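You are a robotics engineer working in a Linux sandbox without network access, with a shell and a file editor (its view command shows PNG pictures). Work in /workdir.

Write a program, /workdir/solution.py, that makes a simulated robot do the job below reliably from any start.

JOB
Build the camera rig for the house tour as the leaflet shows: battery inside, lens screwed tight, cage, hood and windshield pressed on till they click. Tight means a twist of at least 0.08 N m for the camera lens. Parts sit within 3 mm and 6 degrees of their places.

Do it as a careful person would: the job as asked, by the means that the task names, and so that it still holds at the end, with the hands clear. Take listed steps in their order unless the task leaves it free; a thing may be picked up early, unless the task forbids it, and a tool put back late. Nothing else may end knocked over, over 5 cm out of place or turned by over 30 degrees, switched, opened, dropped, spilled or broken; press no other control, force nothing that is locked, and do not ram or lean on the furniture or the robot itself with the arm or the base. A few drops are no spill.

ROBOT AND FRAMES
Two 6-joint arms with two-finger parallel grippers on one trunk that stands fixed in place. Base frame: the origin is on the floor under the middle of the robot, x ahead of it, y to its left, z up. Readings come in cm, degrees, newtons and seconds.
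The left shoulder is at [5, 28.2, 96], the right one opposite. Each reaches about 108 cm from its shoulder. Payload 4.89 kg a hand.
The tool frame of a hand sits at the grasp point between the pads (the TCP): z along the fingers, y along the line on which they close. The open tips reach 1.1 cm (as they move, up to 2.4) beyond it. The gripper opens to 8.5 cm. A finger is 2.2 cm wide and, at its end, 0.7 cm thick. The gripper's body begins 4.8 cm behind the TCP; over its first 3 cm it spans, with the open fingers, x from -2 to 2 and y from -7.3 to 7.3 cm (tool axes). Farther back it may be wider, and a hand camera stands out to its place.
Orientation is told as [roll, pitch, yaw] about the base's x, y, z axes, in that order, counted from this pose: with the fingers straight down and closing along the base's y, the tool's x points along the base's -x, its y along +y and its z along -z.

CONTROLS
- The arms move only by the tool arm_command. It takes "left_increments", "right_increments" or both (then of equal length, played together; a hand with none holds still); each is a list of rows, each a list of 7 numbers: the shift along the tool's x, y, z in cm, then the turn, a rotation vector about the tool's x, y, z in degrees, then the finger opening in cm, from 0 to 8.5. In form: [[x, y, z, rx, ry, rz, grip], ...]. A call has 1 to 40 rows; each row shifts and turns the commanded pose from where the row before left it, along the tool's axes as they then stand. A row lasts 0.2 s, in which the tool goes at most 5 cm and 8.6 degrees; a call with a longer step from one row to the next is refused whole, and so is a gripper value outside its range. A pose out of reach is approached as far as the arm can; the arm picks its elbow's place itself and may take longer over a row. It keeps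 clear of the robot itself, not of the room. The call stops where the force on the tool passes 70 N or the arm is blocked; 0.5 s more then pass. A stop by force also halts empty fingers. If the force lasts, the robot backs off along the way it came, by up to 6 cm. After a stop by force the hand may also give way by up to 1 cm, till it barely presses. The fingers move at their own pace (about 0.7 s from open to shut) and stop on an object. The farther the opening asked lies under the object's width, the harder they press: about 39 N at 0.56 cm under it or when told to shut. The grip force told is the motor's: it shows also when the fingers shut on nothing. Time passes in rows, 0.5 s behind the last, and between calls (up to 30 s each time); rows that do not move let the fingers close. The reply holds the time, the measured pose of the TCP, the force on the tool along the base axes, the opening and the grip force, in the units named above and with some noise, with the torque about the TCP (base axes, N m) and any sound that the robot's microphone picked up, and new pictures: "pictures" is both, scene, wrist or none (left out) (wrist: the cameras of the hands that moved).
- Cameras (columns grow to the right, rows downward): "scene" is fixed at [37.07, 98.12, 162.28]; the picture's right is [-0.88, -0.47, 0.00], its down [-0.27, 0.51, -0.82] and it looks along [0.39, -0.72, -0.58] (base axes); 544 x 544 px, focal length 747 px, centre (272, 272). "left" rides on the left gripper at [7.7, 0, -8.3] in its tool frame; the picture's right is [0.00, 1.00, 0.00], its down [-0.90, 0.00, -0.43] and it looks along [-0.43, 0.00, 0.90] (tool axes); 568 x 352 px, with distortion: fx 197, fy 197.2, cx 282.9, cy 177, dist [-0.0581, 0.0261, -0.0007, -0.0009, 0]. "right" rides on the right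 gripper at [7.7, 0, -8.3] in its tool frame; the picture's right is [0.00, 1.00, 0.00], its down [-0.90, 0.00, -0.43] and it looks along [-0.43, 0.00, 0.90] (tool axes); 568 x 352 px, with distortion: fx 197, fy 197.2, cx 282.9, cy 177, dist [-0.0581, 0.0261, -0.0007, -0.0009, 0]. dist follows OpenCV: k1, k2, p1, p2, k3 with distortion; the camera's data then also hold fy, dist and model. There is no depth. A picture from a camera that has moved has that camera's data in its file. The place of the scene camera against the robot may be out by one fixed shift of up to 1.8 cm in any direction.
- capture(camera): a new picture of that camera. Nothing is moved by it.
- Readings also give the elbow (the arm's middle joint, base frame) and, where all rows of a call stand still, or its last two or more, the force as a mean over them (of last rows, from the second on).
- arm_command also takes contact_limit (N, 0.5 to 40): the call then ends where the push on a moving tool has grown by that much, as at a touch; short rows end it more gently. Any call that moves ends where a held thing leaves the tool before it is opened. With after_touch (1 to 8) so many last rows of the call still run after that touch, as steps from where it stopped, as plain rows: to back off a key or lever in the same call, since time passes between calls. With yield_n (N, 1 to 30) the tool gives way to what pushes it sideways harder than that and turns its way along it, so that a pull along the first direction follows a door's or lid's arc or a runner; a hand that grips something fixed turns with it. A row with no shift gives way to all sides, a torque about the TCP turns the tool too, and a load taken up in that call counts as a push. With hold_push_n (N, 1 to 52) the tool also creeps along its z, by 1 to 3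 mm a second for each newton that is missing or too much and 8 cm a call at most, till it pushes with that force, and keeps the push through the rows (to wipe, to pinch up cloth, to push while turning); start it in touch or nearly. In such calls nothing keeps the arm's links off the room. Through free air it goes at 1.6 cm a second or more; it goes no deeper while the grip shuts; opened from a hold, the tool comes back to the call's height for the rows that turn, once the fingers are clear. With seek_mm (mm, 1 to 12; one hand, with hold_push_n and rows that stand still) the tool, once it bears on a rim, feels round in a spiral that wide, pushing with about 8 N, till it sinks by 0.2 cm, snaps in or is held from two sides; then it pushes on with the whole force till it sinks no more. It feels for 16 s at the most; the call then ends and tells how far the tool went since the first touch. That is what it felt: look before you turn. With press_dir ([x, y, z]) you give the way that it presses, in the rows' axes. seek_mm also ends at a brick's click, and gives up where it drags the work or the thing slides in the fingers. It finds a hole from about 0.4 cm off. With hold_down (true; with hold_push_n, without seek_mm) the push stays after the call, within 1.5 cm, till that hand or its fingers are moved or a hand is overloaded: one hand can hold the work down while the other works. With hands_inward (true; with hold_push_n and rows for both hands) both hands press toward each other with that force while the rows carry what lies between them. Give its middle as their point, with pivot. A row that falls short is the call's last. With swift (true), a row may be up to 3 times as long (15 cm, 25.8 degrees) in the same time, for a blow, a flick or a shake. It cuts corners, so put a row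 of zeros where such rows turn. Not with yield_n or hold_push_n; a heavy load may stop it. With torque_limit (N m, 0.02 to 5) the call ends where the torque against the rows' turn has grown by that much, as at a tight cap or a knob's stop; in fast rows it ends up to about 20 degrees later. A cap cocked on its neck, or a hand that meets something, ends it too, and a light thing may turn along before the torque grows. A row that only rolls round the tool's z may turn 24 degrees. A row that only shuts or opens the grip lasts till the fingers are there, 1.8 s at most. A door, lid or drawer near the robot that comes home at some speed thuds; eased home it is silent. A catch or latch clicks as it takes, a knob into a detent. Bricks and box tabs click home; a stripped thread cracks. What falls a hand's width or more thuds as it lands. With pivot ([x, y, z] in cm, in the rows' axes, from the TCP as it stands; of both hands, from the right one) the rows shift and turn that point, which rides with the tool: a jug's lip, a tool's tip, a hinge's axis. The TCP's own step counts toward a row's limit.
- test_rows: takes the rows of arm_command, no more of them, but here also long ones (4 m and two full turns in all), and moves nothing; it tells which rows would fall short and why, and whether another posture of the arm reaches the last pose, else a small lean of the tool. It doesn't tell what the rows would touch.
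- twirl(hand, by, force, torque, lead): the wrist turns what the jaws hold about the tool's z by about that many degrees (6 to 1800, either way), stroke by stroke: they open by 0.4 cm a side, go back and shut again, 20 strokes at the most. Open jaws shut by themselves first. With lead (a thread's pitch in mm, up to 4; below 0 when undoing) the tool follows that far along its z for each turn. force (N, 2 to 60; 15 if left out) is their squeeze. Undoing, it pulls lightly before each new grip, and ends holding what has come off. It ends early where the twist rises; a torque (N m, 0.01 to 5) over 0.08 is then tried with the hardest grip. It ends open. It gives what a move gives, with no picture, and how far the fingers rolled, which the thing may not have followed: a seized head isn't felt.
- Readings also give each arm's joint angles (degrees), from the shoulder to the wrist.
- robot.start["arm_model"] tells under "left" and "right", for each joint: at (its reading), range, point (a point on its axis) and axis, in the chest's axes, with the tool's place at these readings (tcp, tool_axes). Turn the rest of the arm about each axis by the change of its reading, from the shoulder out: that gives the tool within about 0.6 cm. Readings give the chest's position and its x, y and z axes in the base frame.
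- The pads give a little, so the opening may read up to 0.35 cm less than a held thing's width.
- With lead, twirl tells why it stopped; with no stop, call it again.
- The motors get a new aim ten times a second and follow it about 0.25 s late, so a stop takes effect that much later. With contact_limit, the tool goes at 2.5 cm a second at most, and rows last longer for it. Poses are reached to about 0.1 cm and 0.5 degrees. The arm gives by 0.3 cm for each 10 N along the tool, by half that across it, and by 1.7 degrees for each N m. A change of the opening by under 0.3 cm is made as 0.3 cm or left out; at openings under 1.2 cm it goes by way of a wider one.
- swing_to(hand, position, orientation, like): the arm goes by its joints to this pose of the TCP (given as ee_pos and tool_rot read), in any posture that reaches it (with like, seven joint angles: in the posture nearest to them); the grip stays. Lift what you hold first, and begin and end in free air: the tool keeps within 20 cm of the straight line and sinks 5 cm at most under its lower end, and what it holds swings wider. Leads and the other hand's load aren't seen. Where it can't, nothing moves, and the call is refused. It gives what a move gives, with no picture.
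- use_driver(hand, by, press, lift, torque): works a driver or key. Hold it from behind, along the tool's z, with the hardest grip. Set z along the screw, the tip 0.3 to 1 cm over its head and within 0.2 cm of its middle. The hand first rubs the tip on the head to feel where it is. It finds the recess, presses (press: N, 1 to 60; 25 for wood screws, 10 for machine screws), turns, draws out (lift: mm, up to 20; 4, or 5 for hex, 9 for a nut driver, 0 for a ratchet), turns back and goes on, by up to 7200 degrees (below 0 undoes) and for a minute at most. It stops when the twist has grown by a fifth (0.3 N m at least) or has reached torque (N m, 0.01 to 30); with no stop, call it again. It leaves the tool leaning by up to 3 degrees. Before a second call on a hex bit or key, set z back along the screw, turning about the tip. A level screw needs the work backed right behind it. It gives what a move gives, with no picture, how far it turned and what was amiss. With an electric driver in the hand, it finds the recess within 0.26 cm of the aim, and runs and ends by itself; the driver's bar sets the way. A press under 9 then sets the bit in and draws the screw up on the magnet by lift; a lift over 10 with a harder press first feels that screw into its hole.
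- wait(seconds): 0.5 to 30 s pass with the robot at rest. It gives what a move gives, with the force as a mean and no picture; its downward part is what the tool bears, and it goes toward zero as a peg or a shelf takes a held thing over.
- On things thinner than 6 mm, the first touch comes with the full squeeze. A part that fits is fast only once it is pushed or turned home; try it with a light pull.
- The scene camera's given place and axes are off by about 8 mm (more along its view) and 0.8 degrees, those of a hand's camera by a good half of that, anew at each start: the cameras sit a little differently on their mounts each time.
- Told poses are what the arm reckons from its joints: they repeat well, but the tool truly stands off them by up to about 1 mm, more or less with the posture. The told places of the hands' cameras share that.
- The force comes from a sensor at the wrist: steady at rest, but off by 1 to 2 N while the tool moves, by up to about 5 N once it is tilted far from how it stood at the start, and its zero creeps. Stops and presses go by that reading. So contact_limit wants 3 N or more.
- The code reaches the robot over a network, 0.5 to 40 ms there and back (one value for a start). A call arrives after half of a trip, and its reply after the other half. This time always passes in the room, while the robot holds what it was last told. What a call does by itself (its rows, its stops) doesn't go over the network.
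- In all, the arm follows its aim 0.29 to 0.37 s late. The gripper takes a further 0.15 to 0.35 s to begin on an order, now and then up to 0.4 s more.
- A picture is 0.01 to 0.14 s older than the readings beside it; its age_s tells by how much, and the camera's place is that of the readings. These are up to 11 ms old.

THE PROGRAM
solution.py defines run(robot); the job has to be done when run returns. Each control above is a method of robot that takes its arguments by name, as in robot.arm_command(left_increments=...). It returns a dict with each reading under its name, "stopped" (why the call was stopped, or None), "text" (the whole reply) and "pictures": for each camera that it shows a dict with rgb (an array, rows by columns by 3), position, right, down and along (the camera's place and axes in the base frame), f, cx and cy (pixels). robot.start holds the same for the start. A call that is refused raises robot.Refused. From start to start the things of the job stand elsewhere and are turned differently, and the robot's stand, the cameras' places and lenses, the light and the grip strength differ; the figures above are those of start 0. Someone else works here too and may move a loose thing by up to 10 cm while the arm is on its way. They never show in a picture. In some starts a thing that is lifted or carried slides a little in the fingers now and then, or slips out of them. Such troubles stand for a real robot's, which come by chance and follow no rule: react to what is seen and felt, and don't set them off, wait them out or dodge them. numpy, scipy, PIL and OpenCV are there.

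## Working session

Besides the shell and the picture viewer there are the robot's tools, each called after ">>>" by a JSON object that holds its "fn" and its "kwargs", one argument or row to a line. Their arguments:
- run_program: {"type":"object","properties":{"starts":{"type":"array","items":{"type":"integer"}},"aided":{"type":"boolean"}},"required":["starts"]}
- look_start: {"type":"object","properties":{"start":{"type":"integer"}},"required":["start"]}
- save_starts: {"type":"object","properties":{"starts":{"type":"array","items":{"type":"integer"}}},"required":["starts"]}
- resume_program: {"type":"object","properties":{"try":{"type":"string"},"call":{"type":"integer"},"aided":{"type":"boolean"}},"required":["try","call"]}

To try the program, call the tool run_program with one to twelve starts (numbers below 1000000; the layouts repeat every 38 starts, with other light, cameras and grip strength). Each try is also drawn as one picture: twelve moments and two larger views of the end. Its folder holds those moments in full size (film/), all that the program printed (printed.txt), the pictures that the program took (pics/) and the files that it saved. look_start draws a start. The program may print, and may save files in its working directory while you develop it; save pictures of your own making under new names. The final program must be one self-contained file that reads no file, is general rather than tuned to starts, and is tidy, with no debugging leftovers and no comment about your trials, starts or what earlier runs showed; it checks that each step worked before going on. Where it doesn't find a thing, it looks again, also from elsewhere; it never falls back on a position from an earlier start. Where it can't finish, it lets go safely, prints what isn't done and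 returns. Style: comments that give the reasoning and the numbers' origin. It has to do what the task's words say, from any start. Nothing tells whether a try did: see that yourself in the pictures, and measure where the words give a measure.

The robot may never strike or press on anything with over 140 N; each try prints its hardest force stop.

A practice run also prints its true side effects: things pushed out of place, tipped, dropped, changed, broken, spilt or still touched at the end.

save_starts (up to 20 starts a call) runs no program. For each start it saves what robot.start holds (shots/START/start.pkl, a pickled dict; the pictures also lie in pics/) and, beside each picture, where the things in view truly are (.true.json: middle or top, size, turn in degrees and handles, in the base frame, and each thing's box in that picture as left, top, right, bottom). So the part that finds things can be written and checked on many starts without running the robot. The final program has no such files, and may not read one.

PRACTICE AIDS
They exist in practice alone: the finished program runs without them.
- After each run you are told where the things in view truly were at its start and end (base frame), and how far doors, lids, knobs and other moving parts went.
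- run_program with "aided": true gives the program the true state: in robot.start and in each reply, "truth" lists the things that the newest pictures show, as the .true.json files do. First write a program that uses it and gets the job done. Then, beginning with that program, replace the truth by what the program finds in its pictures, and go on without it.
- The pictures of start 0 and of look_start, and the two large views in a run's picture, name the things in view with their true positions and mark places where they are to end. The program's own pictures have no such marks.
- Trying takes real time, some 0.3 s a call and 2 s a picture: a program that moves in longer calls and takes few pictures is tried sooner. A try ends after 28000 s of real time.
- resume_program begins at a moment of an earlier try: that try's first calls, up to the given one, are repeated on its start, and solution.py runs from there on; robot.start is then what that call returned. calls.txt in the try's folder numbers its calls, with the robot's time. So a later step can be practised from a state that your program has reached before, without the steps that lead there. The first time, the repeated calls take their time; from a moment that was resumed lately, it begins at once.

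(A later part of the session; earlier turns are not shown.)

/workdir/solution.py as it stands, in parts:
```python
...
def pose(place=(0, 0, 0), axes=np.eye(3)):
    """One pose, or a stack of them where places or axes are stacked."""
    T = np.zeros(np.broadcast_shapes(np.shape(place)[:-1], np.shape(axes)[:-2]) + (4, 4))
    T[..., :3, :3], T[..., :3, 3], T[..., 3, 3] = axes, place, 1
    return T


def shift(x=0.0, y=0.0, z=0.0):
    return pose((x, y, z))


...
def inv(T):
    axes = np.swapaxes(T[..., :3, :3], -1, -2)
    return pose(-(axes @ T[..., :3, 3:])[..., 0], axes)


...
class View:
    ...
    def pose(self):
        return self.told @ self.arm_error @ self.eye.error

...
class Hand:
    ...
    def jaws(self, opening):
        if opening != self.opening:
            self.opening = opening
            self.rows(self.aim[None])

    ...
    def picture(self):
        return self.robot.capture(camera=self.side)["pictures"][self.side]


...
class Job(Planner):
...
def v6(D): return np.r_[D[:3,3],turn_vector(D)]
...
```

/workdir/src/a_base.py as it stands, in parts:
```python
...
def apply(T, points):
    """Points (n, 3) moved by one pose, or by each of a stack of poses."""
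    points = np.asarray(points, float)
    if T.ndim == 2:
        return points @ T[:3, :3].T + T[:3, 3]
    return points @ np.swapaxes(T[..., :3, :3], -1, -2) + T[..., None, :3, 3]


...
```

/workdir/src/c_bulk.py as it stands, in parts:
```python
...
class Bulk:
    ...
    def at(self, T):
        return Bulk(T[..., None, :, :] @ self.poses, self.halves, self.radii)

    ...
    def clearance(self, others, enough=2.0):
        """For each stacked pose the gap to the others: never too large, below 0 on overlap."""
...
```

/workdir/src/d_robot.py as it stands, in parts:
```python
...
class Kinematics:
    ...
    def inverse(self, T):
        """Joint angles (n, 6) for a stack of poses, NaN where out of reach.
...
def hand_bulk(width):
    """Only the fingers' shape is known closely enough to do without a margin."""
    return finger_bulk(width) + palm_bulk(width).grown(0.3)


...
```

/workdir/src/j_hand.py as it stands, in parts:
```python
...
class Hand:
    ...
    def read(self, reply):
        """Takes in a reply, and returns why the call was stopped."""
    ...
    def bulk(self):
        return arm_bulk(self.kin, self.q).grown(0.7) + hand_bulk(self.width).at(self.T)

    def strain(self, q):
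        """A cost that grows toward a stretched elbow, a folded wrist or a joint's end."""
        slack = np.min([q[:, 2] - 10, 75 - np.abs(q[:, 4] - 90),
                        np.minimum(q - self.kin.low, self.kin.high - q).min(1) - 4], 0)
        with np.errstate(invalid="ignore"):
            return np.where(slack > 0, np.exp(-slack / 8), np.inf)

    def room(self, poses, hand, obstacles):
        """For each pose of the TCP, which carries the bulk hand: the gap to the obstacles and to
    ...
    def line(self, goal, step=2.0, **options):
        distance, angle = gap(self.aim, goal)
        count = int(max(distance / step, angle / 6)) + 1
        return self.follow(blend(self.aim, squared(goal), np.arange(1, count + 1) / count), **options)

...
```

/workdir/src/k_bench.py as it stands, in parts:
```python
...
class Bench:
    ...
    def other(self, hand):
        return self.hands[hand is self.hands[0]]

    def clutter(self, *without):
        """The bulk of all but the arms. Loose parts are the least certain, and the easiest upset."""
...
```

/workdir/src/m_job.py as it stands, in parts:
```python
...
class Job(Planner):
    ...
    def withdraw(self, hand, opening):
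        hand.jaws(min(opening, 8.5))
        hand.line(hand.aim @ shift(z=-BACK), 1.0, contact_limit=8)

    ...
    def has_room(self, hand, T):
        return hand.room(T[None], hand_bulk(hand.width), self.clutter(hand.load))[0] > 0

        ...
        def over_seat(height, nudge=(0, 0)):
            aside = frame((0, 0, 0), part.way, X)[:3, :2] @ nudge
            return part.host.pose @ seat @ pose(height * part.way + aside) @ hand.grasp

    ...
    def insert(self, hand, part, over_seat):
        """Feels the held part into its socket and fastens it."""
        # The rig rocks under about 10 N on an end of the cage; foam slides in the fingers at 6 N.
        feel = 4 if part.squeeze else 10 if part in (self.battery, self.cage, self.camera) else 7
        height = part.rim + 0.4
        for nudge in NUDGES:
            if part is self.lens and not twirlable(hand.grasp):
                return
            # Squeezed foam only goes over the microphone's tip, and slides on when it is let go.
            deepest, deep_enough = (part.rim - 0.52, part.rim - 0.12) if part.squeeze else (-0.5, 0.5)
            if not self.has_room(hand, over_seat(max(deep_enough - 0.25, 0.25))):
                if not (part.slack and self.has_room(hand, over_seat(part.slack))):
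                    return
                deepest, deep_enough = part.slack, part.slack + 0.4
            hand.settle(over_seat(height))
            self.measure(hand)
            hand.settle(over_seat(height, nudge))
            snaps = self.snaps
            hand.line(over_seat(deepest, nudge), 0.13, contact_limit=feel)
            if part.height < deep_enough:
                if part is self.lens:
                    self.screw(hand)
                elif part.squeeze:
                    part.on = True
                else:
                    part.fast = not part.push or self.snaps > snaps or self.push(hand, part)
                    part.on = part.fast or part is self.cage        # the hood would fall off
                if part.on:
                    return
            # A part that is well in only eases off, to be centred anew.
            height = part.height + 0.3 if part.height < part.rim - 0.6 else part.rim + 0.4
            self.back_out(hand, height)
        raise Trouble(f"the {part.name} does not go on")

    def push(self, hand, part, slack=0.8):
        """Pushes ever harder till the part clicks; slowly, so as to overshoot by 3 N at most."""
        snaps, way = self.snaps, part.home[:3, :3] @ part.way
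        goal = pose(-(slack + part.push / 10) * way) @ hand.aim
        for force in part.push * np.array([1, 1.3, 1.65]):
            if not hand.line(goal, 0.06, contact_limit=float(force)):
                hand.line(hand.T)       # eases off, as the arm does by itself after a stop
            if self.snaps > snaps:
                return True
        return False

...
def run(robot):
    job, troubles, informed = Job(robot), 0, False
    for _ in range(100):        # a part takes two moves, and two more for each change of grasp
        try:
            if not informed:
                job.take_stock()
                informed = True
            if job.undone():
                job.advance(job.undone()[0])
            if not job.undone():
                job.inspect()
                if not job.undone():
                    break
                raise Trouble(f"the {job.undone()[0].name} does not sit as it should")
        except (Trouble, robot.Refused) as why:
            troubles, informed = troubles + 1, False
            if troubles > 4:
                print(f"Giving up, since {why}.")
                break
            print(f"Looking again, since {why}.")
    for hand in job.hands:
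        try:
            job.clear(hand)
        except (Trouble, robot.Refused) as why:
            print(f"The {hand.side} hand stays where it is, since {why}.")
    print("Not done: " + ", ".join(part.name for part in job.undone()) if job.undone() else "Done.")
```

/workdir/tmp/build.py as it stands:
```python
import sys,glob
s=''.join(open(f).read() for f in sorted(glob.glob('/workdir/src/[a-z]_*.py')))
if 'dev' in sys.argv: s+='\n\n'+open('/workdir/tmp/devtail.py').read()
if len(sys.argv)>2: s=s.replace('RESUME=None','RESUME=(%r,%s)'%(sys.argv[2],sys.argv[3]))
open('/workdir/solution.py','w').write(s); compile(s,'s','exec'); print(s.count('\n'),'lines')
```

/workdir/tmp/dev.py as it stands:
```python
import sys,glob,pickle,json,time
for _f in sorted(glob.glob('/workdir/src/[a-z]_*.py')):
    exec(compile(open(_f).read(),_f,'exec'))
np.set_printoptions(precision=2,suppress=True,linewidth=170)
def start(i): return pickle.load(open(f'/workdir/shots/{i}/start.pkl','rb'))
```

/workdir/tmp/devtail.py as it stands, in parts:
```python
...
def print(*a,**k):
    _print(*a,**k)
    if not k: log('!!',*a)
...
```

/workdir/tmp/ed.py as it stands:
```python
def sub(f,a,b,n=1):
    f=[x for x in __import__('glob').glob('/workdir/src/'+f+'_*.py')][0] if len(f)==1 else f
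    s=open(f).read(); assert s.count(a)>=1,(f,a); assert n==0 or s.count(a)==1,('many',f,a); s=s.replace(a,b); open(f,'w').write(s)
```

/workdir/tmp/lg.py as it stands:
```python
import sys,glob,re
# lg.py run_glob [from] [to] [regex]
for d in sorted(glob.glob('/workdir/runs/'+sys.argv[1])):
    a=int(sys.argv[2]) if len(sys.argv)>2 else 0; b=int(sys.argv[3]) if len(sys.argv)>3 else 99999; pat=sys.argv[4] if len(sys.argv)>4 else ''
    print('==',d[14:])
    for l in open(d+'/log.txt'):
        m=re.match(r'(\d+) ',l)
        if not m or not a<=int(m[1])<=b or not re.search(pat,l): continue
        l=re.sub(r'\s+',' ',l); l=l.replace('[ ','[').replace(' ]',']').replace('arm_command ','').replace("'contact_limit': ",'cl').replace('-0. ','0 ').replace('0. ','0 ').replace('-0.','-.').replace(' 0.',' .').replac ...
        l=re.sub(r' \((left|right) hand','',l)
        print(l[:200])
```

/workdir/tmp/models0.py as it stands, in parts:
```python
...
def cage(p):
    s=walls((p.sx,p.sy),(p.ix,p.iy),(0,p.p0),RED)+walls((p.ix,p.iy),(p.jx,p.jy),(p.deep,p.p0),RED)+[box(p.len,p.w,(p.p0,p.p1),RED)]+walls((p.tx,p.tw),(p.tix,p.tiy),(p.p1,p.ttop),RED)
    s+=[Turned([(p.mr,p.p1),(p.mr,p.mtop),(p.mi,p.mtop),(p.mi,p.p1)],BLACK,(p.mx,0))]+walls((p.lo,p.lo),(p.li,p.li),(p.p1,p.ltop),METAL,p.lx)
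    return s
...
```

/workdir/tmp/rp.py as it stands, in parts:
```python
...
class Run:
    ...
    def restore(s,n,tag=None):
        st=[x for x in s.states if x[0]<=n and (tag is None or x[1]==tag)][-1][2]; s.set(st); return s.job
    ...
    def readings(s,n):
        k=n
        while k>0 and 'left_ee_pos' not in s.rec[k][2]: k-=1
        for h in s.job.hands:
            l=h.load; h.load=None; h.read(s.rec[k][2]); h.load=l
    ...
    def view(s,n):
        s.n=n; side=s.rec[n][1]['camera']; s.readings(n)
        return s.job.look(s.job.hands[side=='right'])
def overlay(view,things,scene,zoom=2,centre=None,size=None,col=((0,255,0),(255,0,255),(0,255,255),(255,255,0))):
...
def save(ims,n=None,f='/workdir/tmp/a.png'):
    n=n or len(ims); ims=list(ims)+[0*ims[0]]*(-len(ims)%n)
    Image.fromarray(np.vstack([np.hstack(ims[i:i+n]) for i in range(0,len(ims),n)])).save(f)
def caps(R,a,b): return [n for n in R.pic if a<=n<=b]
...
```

```bash
cd /workdir && cat > tmp/e1.py <<'E'
exec(open('/workdir/tmp/ed.py').read())
sub('m','''        # The rig rocks under about 10 N on an end of the cage; foam slides in the fingers at 6 N.
        feel = 4 if part.squeeze else 10 if part in (self.battery, self.cage, self.camera) else 7
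''','''        # The rig rocks under about 10 N on an end of the cage.
        feel = 10 if part in (self.battery, self.cage, self.camera) else 7
''')
sub('m','''            # Squeezed foam only goes over the microphone's tip, and slides on when it is let go.
            deepest, deep_enough = (part.rim - 0.52, part.rim - 0.12) if part.squeeze else (-0.5, 0.5)
            if not self.has_room(hand, over_seat(max(deep_enough - 0.25, 0.25))):
''','''            deepest, deep_enough = -0.5, 0.5
            if not self.has_room(hand, over_seat(0.25)):
''')
sub('m','''            snaps = self.snaps
            hand.line(over_seat(deepest''','''            if part.squeeze:
                return self.ease_on(hand, over_seat)
            snaps = self.snaps
            hand.line(over_seat(deepest''')
sub('m','''                elif part.squeeze:
                    part.on = True
''','')
sub('m','''    def push(self''','''    def ease_on(self, hand, over_seat):
        """Squeezed foam only goes over the microphone's tip. Its hole widens as the fingers give
        way; they lead it on with the last of their grip, and it slides the rest by itself."""
        part, hand.load = hand.load, None
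        for hand.opening, depth in ((2.3, 0.1), (2.7, 0.45), (3.0, 0.6), (3.3, 2.0)):
            hand.line(over_seat(part.rim - depth), 0.13, contact_limit=4)
        part.on, part.pose = True, part.home
        self.withdraw(hand, 4.8)

    def push(self''')
sub('m','troubles > 4','troubles > 6')
E
python tmp/e1.py && python tmp/build.py dev
```

```text
2465 lines
```

>>> {"fn": "run_program", "kwargs": {
  "starts": [24,27,28,30,31,37]
}}

```text
start 24: the program ran to its end; ended at 1448 s after 621 calls; force stops 0; side effects: none; picture: runs/037_start24/film.png
truly, at the start (base frame, cm): tripod grip middle [86.2, -0.5, 79.0], turned -117.0 degrees; battery pack middle [96.6, 25.0, 77.9], turned -95.0 degrees; video camera middle [70.9, 18.6, 76.4], turned 111.0 degrees; video light middle [85.4, -24.5, 78.0], turned 164.0 degrees; light filter middle [78.9, -38.0, 77.4], turned -90.0 degrees; microphone middle [100.6, -18.4, 78.0], turned -89.0 degrees; camera cage middle [77.3, 33.9, 77.4], turned -164.0 degrees; camera lens middle [85.9, -17.6, 76.1], turned -115.0 degrees; lens hood middle [70.8, -19.7, 75.0], turned 132.0 degrees; foam windshield middle [72.8, -46.6, 75.7], turned 161.0 degrees; parts board middle [85.2, 27.4, 75.0], turned -88.0 degrees
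truly, at the end (base frame, cm): tripod grip middle [83.8, 0.1, 79.0], turned -89.0 degrees; video camera middle [81.5, 0.0, 89.0], turned -89.0 degrees; video light middle [81.6, -6.9, 89.4], turned -88.0 degrees; light filter middle [80.7, -6.9, 91.4], turned -88.0 degrees; microphone middle [81.6, 6.7, 90.3], turned -55.0 degrees; camera cage middle [81.7, 0.0, 85.4], turned -89.0 degrees; camera lens middle [78.7, -0.1, 89.6], turned -88.0 degrees; lens hood middle [76.7, -0.1, 89.6], turned 92.0 degrees; foam windshield middle [81.6, 6.7, 93.3], turned -80.0 degrees
Looking again, since the battery and the tripod are not seen as they should be.
Looking again, since the battery has slipped out of the left hand.
Looking again, since the battery has slipped out of the left hand.
Looking again, since the battery has slipped out of the left hand.
Looking again, since the filter has slipped out of the right hand.
Done.
calls 621 1374s cpu 230s

start 27: the program ran to its end; ended at 1512 s after 654 calls; force stops 0; side effects: none; picture: runs/037_start27/film.png
truly, at the start (base frame, cm): tripod grip middle [76.9, 4.7, 79.0], turned 74.0 degrees; battery pack middle [66.2, 32.7, 77.1], turned 69.0 degrees; video camera middle [96.8, 28.9, 76.3], turned 180.0 degrees; video light middle [63.9, -18.6, 75.4], turned 99.0 degrees; light filter middle [75.3, -35.2, 77.4], turned -89.0 degrees; microphone middle [91.8, -30.1, 78.8], turned -22.0 degrees; camera cage middle [90.6, 43.6, 77.4], turned 6.0 degrees; camera lens middle [81.8, -20.4, 76.3], turned -147.0 degrees; lens hood middle [66.5, -28.2, 75.0], turned 13.0 degrees; foam windshield middle [94.4, -22.1, 77.6], turned 122.0 degrees; parts board middle [81.8, 34.0, 75.0], turned -88.0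 degrees; parts board middle [82.3, -27.6, 75.2], turned -89.0 degrees
truly, at the end (base frame, cm): tripod grip middle [78.9, 1.4, 79.0], turned -89.0 degrees; video camera middle [76.6, 1.4, 89.0], turned -90.0 degrees; video light middle [76.6, -5.5, 89.4], turned -90.0 degrees; light filter middle [75.7, -5.5, 91.4], turned 90.0 degrees; microphone middle [76.8, 8.1, 90.3], turned 40.0 degrees; camera cage middle [76.8, 1.4, 85.4], turned -90.0 degrees; camera lens middle [73.7, 1.4, 89.6], turned 90.0 degrees; lens hood middle [71.8, 1.4, 89.6], turned -90.0 degrees; foam windshield middle [76.8, 8.1, 93.3], turned 136.0 degrees
Looking again, since the tripod is no longer where it was.
Done.
calls 654 1505s cpu 252s

start 28: the program ran to its end; ended at 463 s after 175 calls; force stops 0; side effects: none; picture: runs/037_start28/film.png
truly, at the start (base frame, cm): tripod grip middle [74.6, -0.2, 79.0], turned 133.0 degrees; battery pack middle [73.2, 36.1, 77.9], turned -89.0 degrees; video camera middle [66.8, 36.4, 76.3], turned 118.0 degrees; video light middle [98.1, -20.8, 75.4], turned -43.0 degrees; light filter middle [70.9, -37.3, 77.4], turned -96.0 degrees; microphone middle [88.3, -37.6, 78.8], turned 165.0 degrees; camera cage middle [88.0, 24.9, 77.4], turned -60.0 degrees; camera lens middle [68.8, -19.2, 76.3], turned -69.0 degrees; lens hood middle [65.8, -42.1, 75.5], turned -52.0 degrees; foam windshield middle [96.3, -26.5, 75.7], turned 90.0 degrees; parts board middle [82.4, 27.5, 75.0], turned -87.0 degrees; parts board middle [78.8, -30.6, 75.2], turned -96.0 degrees
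truly, at the end (base frame, cm): tripod grip middle [78.4, -1.1, 79.0], turned -90.0 degrees; video camera middle [76.1, -1.1, 89.0], turned -90.0 degrees; video light middle [98.1, -20.8, 75.4], turned -43.0 degrees; light filter middle [70.9, -37.3, 77.4], turned -96.0 degrees; microphone middle [88.3, -37.6, 78.8], turned 165.0 degrees; camera cage middle [76.3, -1.1, 85.4], turned -90.0 degrees; camera lens middle [73.2, -1.1, 89.6], turned 90.0 degrees; lens hood middle [65.8, -42.1, 75.5], turned -52.0 degrees; foam windshield middle [96.3, -26.5, 75.7], turned 90.0 degrees; parts board middle [78.8, -30.6, 75.2], turned -96.0 degrees; parts board middle [82.4, 27.5, 75.0], turned -87.0 degrees; leaflet middle [109.4, 4.4, 87.3], turned -95.0 degrees
truly, parts that move: green mailer left front ear turns from 90 (shut) to 0 (open) degrees: -0 at the start, -0 to -0 on the way, -0 at the end
Looking again, since the left arm finds no free way.
Looking again, since the left arm finds no free way.
Looking again, since the left arm finds no free way.
Looking again, since the left arm finds no free way.
Looking again, since the left arm finds no free way.
Looking again, since the left arm finds no free way.
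Giving up, since the left arm finds no free way.
The left hand stays where it is, since the left arm finds no free way.
Not done: hood, light, filter, microphone, windshield
calls 175 571s cpu 114s

start 30: the program ran to its end; ended at 1271 s after 550 calls; force stops 0; side effects: none; picture: runs/037_start30/film.png
truly, at the start (base frame, cm): tripod grip middle [79.5, 6.9, 79.0], turned -113.0 degrees; battery pack middle [79.4, 32.1, 77.9], turned -172.0 degrees; video camera middle [83.4, 49.0, 76.4], turned 92.0 degrees; video light middle [101.2, -17.6, 77.2], turned 9.0 degrees; light filter middle [76.8, -28.4, 77.4], turned -85.0 degrees; microphone middle [89.7, -38.3, 75.1], turned -178.0 degrees; camera cage middle [94.1, 27.4, 77.4], turned 178.0 degrees; camera lens middle [71.1, -24.1, 76.3], turned 24.0 degrees; lens hood middle [93.6, -32.5, 75.5], turned 76.0 degrees; foam windshield middle [81.0, -8.8, 77.6], turned -9.0 degrees; parts board middle [87.8, 35.9, 75.0], turned -88.0 degrees; parts board middle [83.3, -20.4, 75.2], turned -85.0 degrees
truly, at the end (base frame, cm): tripod grip middle [83.8, 2.3, 79.0], turned -89.0 degrees; video camera middle [81.5, 2.3, 89.0], turned -89.0 degrees; video light middle [81.6, -4.7, 89.4], turned -90.0 degrees; light filter middle [80.6, -4.7, 91.4], turned 90.0 degrees; microphone middle [81.5, 9.0, 90.3], turned -73.0 degrees; camera cage middle [81.7, 2.3, 85.4], turned -89.0 degrees; camera lens middle [78.6, 2.2, 89.6], turned 91.0 degrees; lens hood middle [76.7, 2.2, 89.6], turned -89.0 degrees; foam windshield middle [81.5, 9.0, 93.3], turned -114.0 degrees
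Looking again, since something is in the way of setting the tripod down.
Looking again, since the battery has slipped out of the left hand.
Looking again, since the camera has slipped out of the left hand.
Looking again, since the windshield and the microphone are not seen as they should be.
Done.
calls 550 1323s cpu 221s

start 31: the program ran to its end; ended at 945 s after 365 calls; force stops 0; side effects: none; picture: runs/037_start31/film.png
truly, at the start (base frame, cm): tripod grip middle [79.4, 5.9, 79.0], turned -175.0 degrees; battery pack middle [82.1, 16.7, 75.2], turned -23.0 degrees; video camera middle [94.3, 27.0, 76.3], turned 96.0 degrees; video light middle [96.4, -26.6, 75.4], turned -13.0 degrees; light filter middle [73.9, -33.0, 77.4], turned -90.0 degrees; microphone middle [80.9, -42.2, 75.1], turned -5.0 degrees; camera cage middle [87.8, 40.3, 77.4], turned 152.0 degrees; camera lens middle [65.4, -14.0, 75.5], turned 9.0 degrees; lens hood middle [80.2, -18.1, 75.8], turned 39.0 degrees; foam windshield middle [91.7, -34.7, 77.6], turned 11.0 degrees; parts board middle [79.6, 31.9, 75.0], turned -88.0 degrees
truly, at the end (base frame, cm): tripod grip middle [78.9, 1.1, 79.0], turned -89.0 degrees; video camera middle [76.6, 1.1, 89.0], turned -89.0 degrees; video light middle [76.7, -5.8, 89.4], turned -89.0 degrees; light filter middle [75.7, -5.9, 91.4], turned 91.0 degrees; microphone middle [76.7, 7.7, 90.3], turned 15.0 degrees; camera cage middle [76.8, 1.1, 85.4], turned -89.0 degrees; camera lens middle [73.7, 1.1, 89.6], turned 91.0 degrees; lens hood middle [71.8, 1.0, 89.6], turned -89.0 degrees; foam windshield middle [76.7, 7.7, 93.3], turned -124.0 degrees
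Done.
calls 365 1071s cpu 200s

start 37: the program ran to its end; ended at 876 s after 369 calls; force stops 0; side effects: rig shield is still touched; picture: runs/037_start37/film.png
truly, at the start (base frame, cm): tripod grip middle [73.0, 7.4, 79.0], turned -45.0 degrees; battery pack middle [74.3, 30.7, 77.9], turned 47.0 degrees; video camera middle [65.7, 40.5, 76.6], turned 126.0 degrees; video light middle [92.4, -19.4, 78.0], turned -155.0 degrees; light filter middle [73.5, -33.5, 77.4], turned -95.0 degrees; microphone middle [97.5, -38.7, 75.1], turned 90.0 degrees; camera cage middle [91.3, 42.1, 77.1], turned -127.0 degrees; camera lens middle [67.2, -37.3, 75.9], turned 177.0 degrees; lens hood middle [72.4, -26.3, 75.8], turned 6.0 degrees; foam windshield middle [84.5, -32.4, 77.6], turned -6.0 degrees; parts board middle [78.1, 34.9, 75.0], turned -78.0 degrees; parts board middle [81.2, -26.6, 75.2], turned -95.0 degrees
truly, at the end (base frame, cm): tripod grip middle [79.0, 1.4, 79.0], turned -90.0 degrees; video camera middle [76.7, 1.4, 89.0], turned -90.0 degrees; video light middle [76.7, -5.5, 89.4], turned -90.0 degrees; light filter middle [75.7, -5.5, 91.4], turned 90.0 degrees; microphone middle [76.9, 8.1, 90.3], turned 64.0 degrees; camera cage middle [76.9, 1.4, 85.4], turned -90.0 degrees; camera lens middle [73.8, 1.4, 89.6], turned -90.0 degrees; lens hood middle [71.9, 1.4, 89.6], turned -90.0 degrees; foam windshield middle [77.9, 7.8, 102.2], turned 154.0 degrees; leaflet middle [109.7, 8.7, 87.3], turned -91.0 degrees; parts board middle [78.1, 34.9, 75.0], turned -78.0 degrees; parts board middle [81.2, -26.6, 75.2], turned -94.0 degrees
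Looking again, since the cage has slipped out of the left hand.
Looking again, since the windshield does not sit as it should.
Looking again, since the right arm finds no free way.
Looking again, since the right arm finds no free way.
Looking again, since the right arm finds no free way.
Looking again, since the right arm finds no free way.
Giving up, since the right arm finds no free way.
The right hand stays where it is, since the right arm finds no free way.
Not done: windshield
calls 369 922s cpu 140s
```

```bash
cd /workdir; python tmp/lg.py '037_start28' 95 999 | cut -c1-200 | tail -32;  python tmp/lg.py '037_start37' 330 999 | cut -c1-200 | head -30
```

```text
114 closed camera 5.61 
115 plan camera left held final 348s 
121 load [-.09 -.12 .07 .09 .53 -.14] .86 host [0 0 .05 -.04 -.02 .01] .88 rel [-.13 4.03 .09 .15 .52 -.16] 
124 load [-.05 .01 -.02 .1 .08 .02] .83 host [-.01 .01 .04 -.05 -.02 -.02] .85 rel [-.08 1.63 -.03 .07 .13 .38] 
126 at [-.01 .03 -.05 .17 .23 .03] 
130 SEATED camera [.02 .03 .01 .04 .06 -.04] .88 g0.5 [.01 .06 .02 .29 .2 -.11] .88 g0.5 
130 plan lens left w3.3 lean 1 final 377s 
138 confirm [-.2 0 0 .16 .14 1.24] .68 
142 closed lens 3.28 
143 plan lens left held final 397s 
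150 load [.08 .02 .05 2.87 .81 .01] .74 host [.01 .06 0 0 -.18 .02] .81 rel [.14 .04 3.62 2.61 .7 .] 
154 closed camera 5.61 
157 load [0 -.08 -.01 -.97 .15 -.01] .68 host [.02 .06 .02 .03 -.26 .05] .88 rel [-.03 -.04 .95 -.89 .17 -.] 
159 > l {cl7} [3.6, .1, .3] [row 11] 
159 at [.01 .01 .15 -.34 .03 -.] 
161 > l {cl4} [4.1, .7, .1] [row 9] 
161 at [-.07 -.09 .1 2.66 -.58 -.] 
163 > twirl l {hand: left, by: 360, force: 20, torque: .15, lead: 1} [3.9, .3, .4] [fingers rolled: 360.0, strokes: 4] 
164 > twirl l {hand: left, by: 360, force: 20, torque: .15, lead: 1} [4.0, .7, .6] [fingers rolled: 360.0, strokes: 4] 
165 > twirl l {hand: left, by: 360, force: 20, torque: .15, lead: 1} [3.9, .0, .4] [fingers rolled: 248.0, strokes: 4, stopped: the twist at the wrist rose to the torque asked for] 
171 SEATED lens 
171 plan hood right w4.1 lean 17 final 525s 
171 !! Looking again, since the left arm finds no free way. 
175 !! Looking again, since the left arm finds no free way. 
175 !! Looking again, since the left arm finds no free way. 
175 !! Looking again, since the left arm finds no free way. 
175 !! Looking again, since the left arm finds no free way. 
175 !! Looking again, since the left arm finds no free way. 
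175 !! Giving up, since the left arm finds no free way. 
175 !! The left hand stays where it is, since the left arm finds no free way. 
175 !! Not done: hood, light, filter, microphone, windshield 
175 !! calls 175 571s cpu 114s 
== 037_start37
333 load [-.11 .19 -.32 -.21 .46 .01] .74 host [-.02 -.04 0 -.01 -.01 -.2] .73 rel [-.12 .24 4.34 -.33 .48 .] 
336 load [.04 -.01 .05 .19 -.12 .] .73 host [0 -.02 -.01 .02 -.01 -.05] .75 rel [.05 .02 2.16 .23 .08 .] 
338 > r {cl7} [-.8, 2.4, .8] [row 21] 
338 at [.02 .07 0 -.07 -.12 .] 
342 SEATED microphone [.01 0 -.04 -.11 .04 .] .81 g0.3 [0 -.02 -.05 -.36 -.01 -.] .83 g0.4 
342 plan windshield right w3.4 lean 1 final 852s 
346 confirm [0 0 -.01 -.48 .05 -5.03] .7 
350 closed windshield 2.44 
351 plan windshield right held final 872s 
355 load [.09 .09 .08 -.73 -.57 .01] .53 host [-.02 -.01 -.06 -.01 .01 -.01] .76 rel [.21 .24 7.06 -.76 -.73 -.] 
358 load [.04 .01 -.02 -.18 .08 .] .52 host [-.02 -.01 -.07 -.02 -.01 .01] .78 rel [.17 .04 4.35 .12 -.18 -.] 
366 > r {cl8} [.0, .3, -.1] [right hand out of reach, approached as far as the arm can: row 8 (row 8: joint 3 at its end (1 is at the shoulder); short by .6 cm and .0 degrees)] 
368 UNSEATED windshield [.01 0 0 -.03 0 -.] .25 g-2.8 [.06 -.32 .32 -4.65 .08 -.] .30 g-2.8 
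368 !! Looking again, since the windshield does not sit as it should. 
368 !! Looking again, since the right arm finds no free way. 
368 !! Looking again, since the right arm finds no free way. 
368 !! Looking again, since the right arm finds no free way. 
368 !! Looking again, since the right arm finds no free way. 
368 !! Giving up, since the right arm finds no free way. 
369 !! The right hand stays where it is, since the right arm finds no free way. 
369 !! Not done: windshield 
369 !! calls 369 922s cpu 140s 
```

```bash
cd /workdir && python tmp/lg.py '037_start24' 0 999 '!!|plan|closed|battery|>' | cut -c1-170 | head -60;  python tmp/lg.py '037_start30' 0 999 '!!|plan' | cut -c1-170 | head -50; python tmp/lg.py '037_start27' 0 999 '!!|plan' | cut -c1-170 | head -60
```

```text
== 037_start24
30 find battery .86 [96.58 24.97 77.79] [0 0 1.] 
30 plan tripod left w3.0 lean 0 final 151s 
38 closed tripod 3.0 
39 plan tripod left held final 181s 
43 > l {cl3.5} [-.4, .3, -2.5] [row 10] 
46 plan battery left w2.4 lean 15 final 193s 
53 closed battery 2.39 
54 plan battery left held final 206s 
61 !! Looking again, since the battery and the tripod are not seen as they should be. 
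82 > l {} [-.4, .0, .1] [row 10): the held thing left the tool; the commanded pose is now the measured one] 
83 !! Looking again, since the battery has slipped out of the left hand. 
113 find battery .95 [76.8 44.98 75.02] [1. .02 .01] 
113 plan tripod left w3.0 lean 0 final 342s 
121 closed tripod 3.0 
122 plan tripod left held final 361s 
129 plan battery left w1.8 lean 29 final 368s 
136 closed battery 1.81 
137 plan battery left held final 377s 
138 > l {} [-1.2, 1.3, 2.0] [row 5): the held thing left the tool; the commanded pose is now the measured one] 
139 !! Looking again, since the battery has slipped out of the left hand. 
180 UNSEATED battery [0 0 .01 .01 0 -.] .26 g-2.4 [.1 .11 4.62 .55 -1.48 -.57] .22 g-2.7 
180 find battery .92 [73.59 43.53 74.72] [.01 1. .02] 
180 plan tripod left w3.0 lean 0 final 450s 
188 closed tripod 3.0 
189 plan tripod left held final 466s 
196 plan battery left w2.4 lean 29 final 474s 
203 closed battery 2.39 
204 plan battery left held final 482s 
205 > l {} [-1.5, 2.2, 1.4] [row 5): the held thing left the tool; the commanded pose is now the measured one] 
206 !! Looking again, since the battery has slipped out of the left hand. 
254 UNSEATED battery [.01 .03 .01 -.02 .01 -.01] .25 g-2.4 [.09 .06 4.64 -1.32 -1.9 .76] .19 g-2.7 
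254 find battery .80 [78.09 41.2 75.48] [-.98 -.05 .19] 
254 plan tripod left w3.0 lean 0 final 567s 
266 closed tripod 3.0 
267 plan tripod left held final 584s 
271 > l {cl3.5} [-1.4, .9, -1.7] [row 10] 
274 plan battery left w1.8 lean 19 (rest, array([74., 49., 74.]), array([., ., 1.])) 594s 
281 closed battery 1.81 
282 plan battery left held (rest, array([74., 49., 74.]), array([., ., 1.])) 606s 
288 > l {cl3.5} [-3.4, .4, -3.2] [row 8] 
291 plan battery left w1.8 lean 0 final 624s 
298 closed battery 1.81 
299 plan battery left held final 634s 
315 SEATED battery [-.06 -.01 .01 0 -.06 .] .92 g0.9 [-.07 .04 .01 .41 -.09 .06] .92 g0.9 
315 plan cage left w4.0 lean 0 final 671s 
324 closed cage 3.95 
325 plan cage left held final 690s 
336 > l {cl10} [-1.4, .3, .8] [row 17] 
337 > l {cl24.0} [-2.9, .5, -.5] [heard: snap, row 25] 
341 plan camera right w5.6 lean 23 final 730s 
351 closed camera 5.6 
352 plan camera right held final 747s 
366 plan lens right w3.3 lean 27 final 784s 
376 closed lens 3.29 
377 plan lens right held final 805s 
386 closed camera 5.6 
391 > r {cl7} [1.0, -1.0, -.2] [row 11] 
393 > r {cl4} [1.7, -.4, -.8] [row 7] 
395 > twirl r {hand: right, by: 360, force: 20, torque: .15, lead: 1} [1.6, -1.5, .7] [fingers rolled: 360.0, strokes: 4] 
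== 037_start30
32 plan tripod left w3.0 lean 0 final 151s 
43 plan tripod left held final 181s 
49 !! Looking again, since something is in the way of setting the tripod down. 
68 plan tripod left held final 236s 
76 plan battery left w1.8 lean 3 final 261s 
79 plan battery left w1.8 lean 2 final 267s 
86 plan battery left held final 276s 
88 !! Looking again, since the battery has slipped out of the left hand. 
130 plan battery left w1.8 lean 11 final 355s 
139 plan battery left held final 372s 
152 plan cage left w4.0 lean 0 final 401s 
163 plan cage left held final 415s 
177 plan camera left w5.6 lean 46 final 444s 
186 plan camera left held final 458s 
188 !! Looking again, since the camera has slipped out of the left hand. 
237 plan camera left w5.6 lean 29 final 534s 
248 plan camera left held final 551s 
265 plan lens right w3.3 lean 1 final 584s 
276 plan lens right held final 596s 
288 plan lens right held (rest, array([71., 22., 74.]), array([., ., 1.])) 624s 
298 plan lens left w3.3 lean 0 final 649s 
309 plan lens left held final 661s 
339 plan hood right w4.1 lean 21 final 841s 
350 plan hood right held final 860s 
374 plan light right w2.2 lean 30 (rest, array([75.64, -43.77, 74.]), array([., ., 1.])) 934s 
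387 plan light right held (rest, array([75.64, -43.77, 74.]), array([., ., 1.])) 969s 
394 plan light right w2.2 lean 0 final 984s 
402 plan light right held final 991s 
418 plan filter right w0.3 lean 4 final 1029s 
429 plan filter right held final 1053s 
444 plan microphone right w1.6 lean 31 final 1094s 
455 plan microphone right held final 1112s 
468 plan windshield right w3.4 lean 30 final 1146s 
477 plan windshield right held final 1161s 
487 !! Looking again, since the windshield and the microphone are not seen as they should be. 
506 plan windshield right held final 1236s 
550 !! Done. 
550 !! calls 550 1323s cpu 221s 
== 037_start27
31 plan tripod left w3.0 lean 0 final 168s 
35 !! Looking again, since the tripod is no longer where it was. 
65 plan tripod left w3.0 lean 0 final 249s 
78 plan tripod left held final 273s 
85 plan battery left w1.8 lean 0 final 288s 
94 plan battery left held final 304s 
111 plan cage left w4.0 lean 0 final 344s 
123 plan cage left held final 359s 
139 plan camera left w5.5 lean 6 (rest, array([89.01, 32.51, 74.82]), array([., ., 1.])) 394s 
151 plan camera left held (rest, array([89.01, 32.51, 74.82]), array([., ., 1.])) 412s 
158 plan camera left w5.6 lean 30 final 423s 
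166 plan camera left held final 431s 
179 plan lens right w3.3 lean 0 final 455s 
191 plan lens right held final 469s 
205 plan lens right held (rest, array([66.5, 22. , 74.]), array([., ., 1.])) 497s 
217 plan lens left w3.3 lean 0 final 515s 
228 plan lens left held final 526s 
240 plan lens left held (rest, array([66.5, 22. , 74.]), array([., ., 1.])) 552s 
250 plan lens left w3.3 lean 0 final 571s 
258 plan lens left held final 579s 
271 plan lens left held (rest, array([66.5, 22. , 74.]), array([., ., 1.])) 606s 
281 plan lens left w3.3 lean 0 final 622s 
289 plan lens left held final 629s 
302 plan lens left held (rest, array([66.5, 22. , 74.]), array([., ., 1.])) 661s 
312 plan lens left w3.3 lean 0 final 685s 
320 plan lens left held final 693s 
331 plan lens left held (rest, array([66.5, 22. , 74.]), array([., ., 1.])) 726s 
339 plan lens left w3.3 lean 0 final 751s 
344 plan lens left w3.3 lean 6 (rest, array([66.5, 22. , 74.]), array([., ., 1.])) 770s 
346 plan lens left w3.3 lean 33 final 779s 
353 plan lens left held final 789s 
366 plan lens left held (rest, array([66.5, 22. , 74.]), array([., ., 1.])) 826s 
376 plan lens left w3.3 lean 0 final 852s 
384 plan lens left held final 862s 
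399 plan lens left held (rest, array([66.5, 22. , 74.]), array([., ., 1.])) 897s 
409 plan lens left w3.3 lean 0 final 918s 
417 plan lens left held final 929s 
430 plan lens left held (rest, array([66.5, 22. , 74.]), array([., ., 1.])) 964s 
440 plan lens left w3.3 lean 0 final 991s 
448 plan lens left held final 1001s 
473 plan hood right w4.1 lean 1 final 1145s 
484 plan hood right held final 1165s 
507 plan light right w5.4 lean 45 (rest, array([79.86, -21.27, 74.8]), array([., ., 1.])) 1225s 
518 plan light right held (rest, array([79.86, -21.27, 74.8]), array([., ., 1.])) 1254s 
525 plan light right w2.2 lean 0 final 1273s 
535 plan light right held final 1283s 
551 plan filter right w0.3 lean 4 final 1312s 
562 plan filter right held final 1326s 
575 plan microphone right w1.6 lean 15 final 1356s 
584 plan microphone right held final 1369s 
598 plan windshield right w3.4 lean 15 final 1398s 
609 plan windshield right held final 1411s 
654 !! Done. 
654 !! calls 654 1505s cpu 252s 
```

```bash
cd /workdir && cat > tmp/t52.py <<'E'
exec(open('/workdir/tmp/rp.py').read())
for run,n,side in (('037_start28',171,0),('037_start37',368,1)):
    R=Run(run); J=R.restore(n); R.readings(n); h=J.hands[side]; h.aim=h.T; o=J.other(h)
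    print(run,h.T.round(2),h.q,h.width,h.strain(h.q[None]),h.kin.inverse(h.T),h.kin.low,h.kin.high)
    obs=J.clutter()+o.bulk()
    print('room',h.room(h.T[None],hand_bulk(h.width),obs), 'other',o.T[:3,3])
    whole=h.bulk()
    for t in J.scene: print(t.name,'%.2f'%whole.clearance(t.bulk.at(t.pose))[0],end='; ')
    print('other',whole.clearance(o.bulk()))
    for k in range(n-8,n+5):
        if k<len(R.rec) and R.rec[k][0]!='capture':
            c=R.rec[k][2]; print(k,R.rec[k][0],[x for x in R.rec[k][1] if 'inc' in x],c[h.side+'_ee_pos'],c[h.side+'_joint angles'],c[h.side+'_width'],c[h.side+'_gripper_force'],c[h.side+'_contact_force'])
E
python tmp/t52.py
```

```text
037_start28 [[-0.04 -0.04  1.   64.86]
 [ 0.6   0.8   0.05 -1.59]
 [-0.8   0.6  -0.01 89.84]
 [ 0.    0.    0.    1.  ]] [ 38.6  63.   91.1 243.4 131.7 -36.7] 6.28 [0.04] [[ 38.62  62.99  91.08 243.43 131.69 -36.66]] [-170.  -95.    2.  -66. -170. -175.] [170. 112. 164. 273. 170. 175.]
room [-0.12] other [76.31 -1.08 97.69]
table 2.00; leaflet 2.00; left board 2.00; right board 2.00; tripod 2.00; battery 2.00; cage 2.00; camera 2.00; lens 2.00; hood 2.00; light 2.00; filter 2.00; microphone 2.00; windshield 2.00; other [2.]
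163 twirl [] [71.68, -1.11, 89.68] [34.0, 65.7, 0.0, 83.1, 238.3, 126.5, -0.8] 4.83 0.0 [3.9, 0.3, 0.4]
164 twirl [] [71.79, -1.21, 89.73] [34.3, 65.7, 0.0, 82.7, 237.1, 127.6, -0.3] 4.87 0.0 [4.0, 0.7, 0.6]
165 twirl [] [71.83, -1.24, 89.77] [34.2, 65.9, 0.0, 82.4, 237.7, 127.2, -36.8] 4.87 0.0 [3.9, 0.0, 0.4]
166 arm_command ['left_increments'] [71.83, -1.24, 89.77] [34.2, 65.9, 0.0, 82.4, 237.7, 127.2, -36.8] 6.28 0.1 [4.3, 0.2, 0.4]
167 arm_command ['left_increments'] [64.85, -1.58, 89.83] [38.6, 63.0, 0.0, 91.1, 243.4, 131.7, -36.7] 6.28 0.2 [4.5, 0.4, 0.8]
168 arm_command ['right_increments'] [64.86, -1.59, 89.83] [38.6, 63.0, 0.0, 91.1, 243.4, 131.7, -36.7] 6.28 0.0 [4.4, 0.4, 0.9]
169 arm_command ['right_increments'] [64.86, -1.59, 89.84] [38.6, 63.0, 0.0, 91.1, 243.4, 131.7, -36.7] 6.28 0.0 [4.5, 0.2, 0.6]
172 arm_command ['right_increments'] [64.86, -1.59, 89.84] [38.6, 63.0, 0.0, 91.1, 243.4, 131.7, -36.7] 6.28 0.0 [4.5, 0.3, 0.8]
173 arm_command ['right_increments'] [64.86, -1.58, 89.83] [38.6, 63.0, 0.0, 91.1, 243.4, 131.7, -36.7] 6.28 0.0 [4.4, 0.3, 0.6]
174 arm_command ['right_increments'] [64.86, -1.59, 89.83] [38.6, 63.0, 0.0, 91.1, 243.4, 131.7, -36.7] 6.28 0.0 [4.5, 0.4, 0.8]
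175 arm_command ['left_increments'] [64.86, -1.59, 89.84] [38.6, 63.0, 0.0, 91.1, 243.4, 131.7, -36.7] 8.53 0.1 [4.5, 0.3, 0.9]
037_start37 [[ -0.17  -0.99   0.01  77.13]
 [ -0.99   0.17  -0.02   8.12]
 [  0.01  -0.01  -1.   101.81]
 [  0.     0.     0.     1.  ]] [ 26.6  67.9   1.1  69.2  91.1 -53.6] 4.83 [inf] [[nan nan nan nan nan nan]] [-170.  -95.    2.  -66. -170. -175.] [170. 112. 164. 273. 170. 175.]
room [-inf] other [79.25 14.14 92.21]
table 2.00; leaflet 2.00; left board 2.00; right board 2.00; tripod 2.00; battery 2.00; cage 2.00; camera 2.00; lens 2.00; hood 2.00; light 2.00; filter 2.00; microphone 2.00; windshield 2.00; other [2.]
360 arm_command ['right_increments'] [77.27, 8.15, 97.84] [26.6, 62.2, 0.0, 18.6, 80.5, 91.1, -53.6] 2.44 3.1 [0.2, 0.4, -0.3]
361 arm_command ['right_increments'] [77.27, 8.13, 97.47] [26.6, 61.9, 0.0, 19.8, 81.4, 91.1, -53.6] 2.44 3.1 [0.6, 0.8, 1.5]
362 arm_command ['right_increments'] [77.22, 8.1, 97.09] [26.6, 61.6, 0.0, 20.9, 82.2, 91.1, -53.6] 2.75 1.8 [0.7, -0.2, 2.7]
363 arm_command ['right_increments'] [77.21, 8.11, 96.86] [26.6, 61.4, 0.0, 21.6, 82.7, 91.1, -53.6] 3.13 2.1 [0.8, 0.6, 0.5]
364 arm_command ['right_increments'] [77.21, 8.09, 95.51] [26.6, 61.0, 0.0, 24.5, 85.1, 91.1, -53.6] 3.36 0.1 [0.7, 0.2, 0.0]
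365 arm_command ['right_increments'] [77.21, 8.09, 95.51] [26.6, 61.0, 0.0, 24.5, 85.1, 91.1, -53.6] 4.83 0.1 [0.6, 0.2, -0.3]
366 arm_command ['right_increments'] [77.13, 8.12, 101.81] [26.6, 67.9, 0.0, 1.1, 69.2, 91.1, -53.6] 4.83 0.0 [0.0, 0.3, -0.1]
369 arm_command ['left_increments'] [77.12, 8.14, 101.82] [26.6, 67.9, 0.0, 1.2, 69.2, 91.1, -53.5] 4.83 0.1 [0.5, 0.7, -0.4]
```

```bash
cd /workdir && cat > tmp/t51.py <<'E'
exec(open('/workdir/tmp/rp.py').read())
R=Run('037_start37')
ims=[]
for n in caps(R,354,368):
    J=R.restore(n); v=R.view(n); mic=J.parts[8]
    ims.append(overlay(v,[mic],[t for t in J.scene if t.name!='windshield'],2,apply(mic.pose,(10 if n<360 else 13)*Z),440))
save(ims,3)
E
python tmp/t51.py
```

```text
(no output)
```

View /workdir/tmp/a.png

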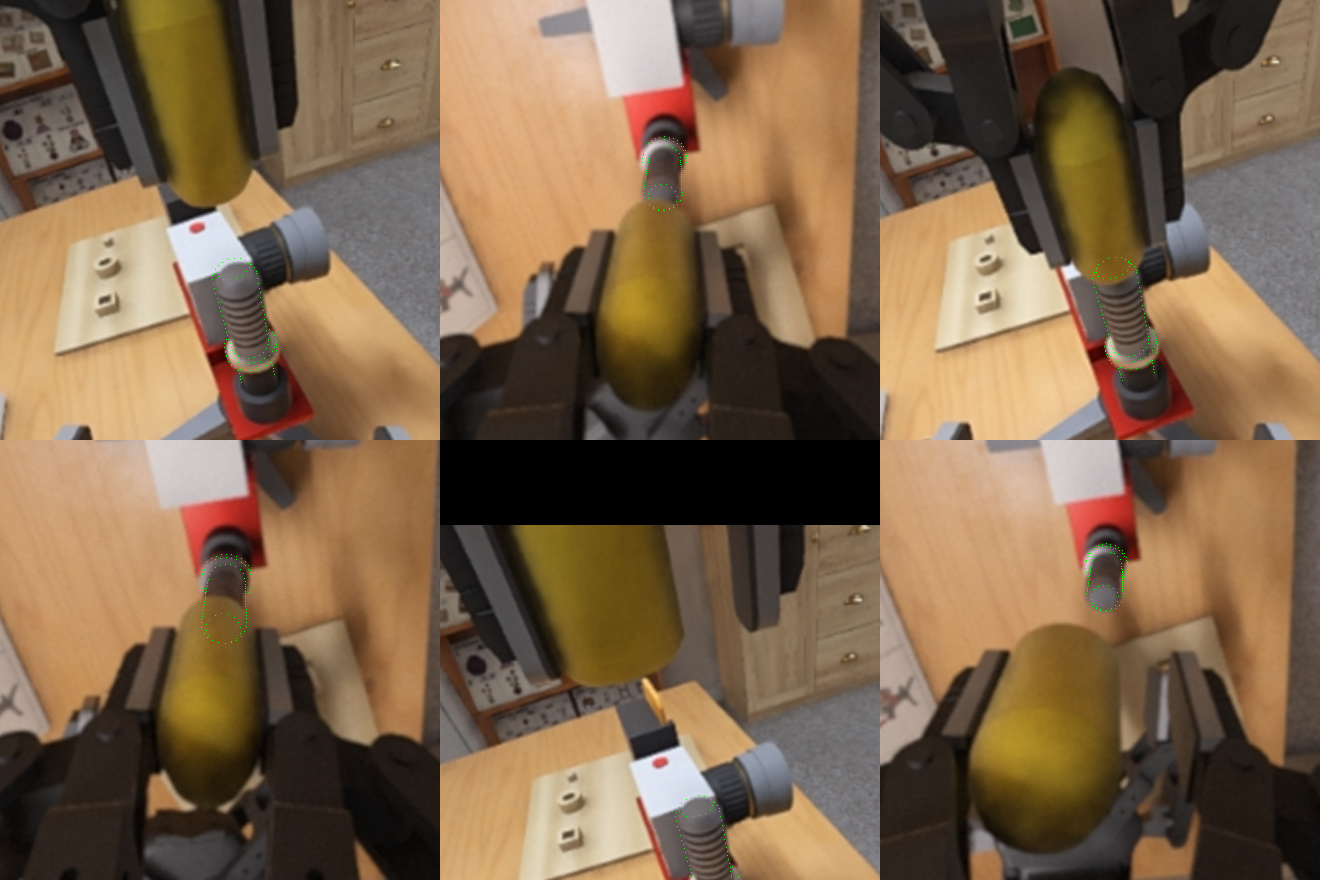

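```bash
cd /workdir && python tmp/build.py dev 037_start37 358 && cat >> solution.py <<'E'

def _run(robot):
    job=Job(robot); L,h=job.hands; w=job.parts[9]; mic=job.parts[8]
    seat=inv(mic.pose)@w.home
    def over(z,n=(0,0)): return mic.pose@seat@shift(n[0],n[1],z)@h.grasp
    def st(tag):
        r=robot.wait(seconds=0.5); h.read(r)
        print(tag,v6(inv(mic.pose@seat)@h.T@inv(h.grasp)),'w %.2f pinch %.1f'%(h.width,h.pinch),r['right_contact_force']); L.picture(); h.picture()
    h.load=None
    st('eased')
    h.jaws(4.0); st('4')
    h.jaws(4.8); st('4.8')
    h.jaws(6.5); st('6.5')
    h.jaws(8.5); st('8.5')
    h.line(shift(z=4)@h.aim,1.0); st('up')
E
```

```text
2465 lines
```

>>> {"fn": "resume_program", "kwargs": {
  "try": "037_start37",
  "call": 364
}}

```text
start 37: the program ran to its end; ended at 864 s after 0 calls; force stops 0; side effects: rig shield is still touched; picture: runs/038_start37/film.png
truly, at the start (base frame, cm): tripod grip middle [73.0, 7.4, 79.0], turned -45.0 degrees; battery pack middle [74.3, 30.7, 77.9], turned 47.0 degrees; video camera middle [65.7, 40.5, 76.6], turned 126.0 degrees; video light middle [92.4, -19.4, 78.0], turned -155.0 degrees; light filter middle [73.5, -33.5, 77.4], turned -95.0 degrees; microphone middle [97.5, -38.7, 75.1], turned 90.0 degrees; camera cage middle [91.3, 42.1, 77.1], turned -127.0 degrees; camera lens middle [67.2, -37.3, 75.9], turned 177.0 degrees; lens hood middle [72.4, -26.3, 75.8], turned 6.0 degrees; foam windshield middle [84.5, -32.4, 77.6], turned -6.0 degrees; parts board middle [78.1, 34.9, 75.0], turned -78.0 degrees; parts board middle [81.2, -26.6, 75.2], turned -95.0 degrees
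truly, at the end (base frame, cm): tripod grip middle [79.0, 1.4, 79.0], turned -90.0 degrees; battery pack middle [76.9, 1.4, 82.3], turned 90.0 degrees; video camera middle [76.7, 1.4, 89.0], turned -90.0 degrees; video light middle [76.7, -5.5, 89.4], turned -90.0 degrees; light filter middle [75.7, -5.5, 91.4], turned 90.0 degrees; microphone middle [76.8, 8.1, 90.3], turned 64.0 degrees; camera cage middle [76.9, 1.4, 85.4], turned -90.0 degrees; camera lens middle [73.8, 1.4, 89.6], turned -90.0 degrees; lens hood middle [71.9, 1.4, 89.6], turned -90.0 degrees; foam windshield middle [77.1, 8.0, 97.1], turned 152.0 degrees; parts board middle [78.1, 34.9, 75.0], turned -78.0 degrees; leaflet middle [109.7, 8.7, 87.3], turned -91.0 degrees; parts board middle [81.2, -26.6, 75.2], turned -94.0 degrees
Traceback (most recent call last):
  File "solution.py", line 2463, in run
    else: _run(Rec(robot))
          ~~~~^^^^^^^^^^^^
  File "solution.py", line 2469, in _run
    seat=inv(mic.pose)@w.home
                       ^^^^^^
  File "solution.py", line 1246, in home
    return self.like(self.host.pose @ self.seat, self.pose)
           ~~~~~~~~~^^^^^^^^^^^^^^^^^^^^^^^^^^^^^^^^^^^^^^^
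  File "solution.py", line 645, in like
    return frame(T[:3, 3], T[:3, 2], align(other[:3, 2], T[:3, 2])[:3, :3] @ other[:3, 0])
                                           ~~~~~^^^^^^^
TypeError: 'NoneType' object is not subscriptable

calls 0 703s cpu 1s
```

```bash
cd /workdir && python - <<'E'
import glob,numpy as np
from PIL import Image
f=sorted(glob.glob('runs/038_start37/pics/*.png')); print(len(f))
L=[np.array(Image.open(x).convert('RGB'))[0:300,160:420] for x in f if 'left' in x]; R=[np.array(Image.open(x).convert('RGB'))[100:352,155:415] for x in f if 'right' in x]
Image.fromarray(np.vstack([np.hstack(L),np.hstack(R)])).save('tmp/a.png')
E
```

```text
0Traceback (most recent call last):
  File "<stdin>", line 5, in <module>
    return _nx.concatenate(arrs, 1, dtype=dtype, casting=casting)
           ~~~~~~~~~~~~~~~^^^^^^^^^^^^^^^^^^^^^^^^^^^^^^^^^^^^^^^
ValueError: need at least one array to concatenate
```

```bash
cd /workdir && python - <<'E'
s=open('solution.py').read()
s=s.replace("    seat=inv(mic.pose)@w.home\n    def over(z,n","    seat=np.eye(4)\n    def over(z,n")
open('solution.py','w').write(s)
E
```

```text
(no output)
```

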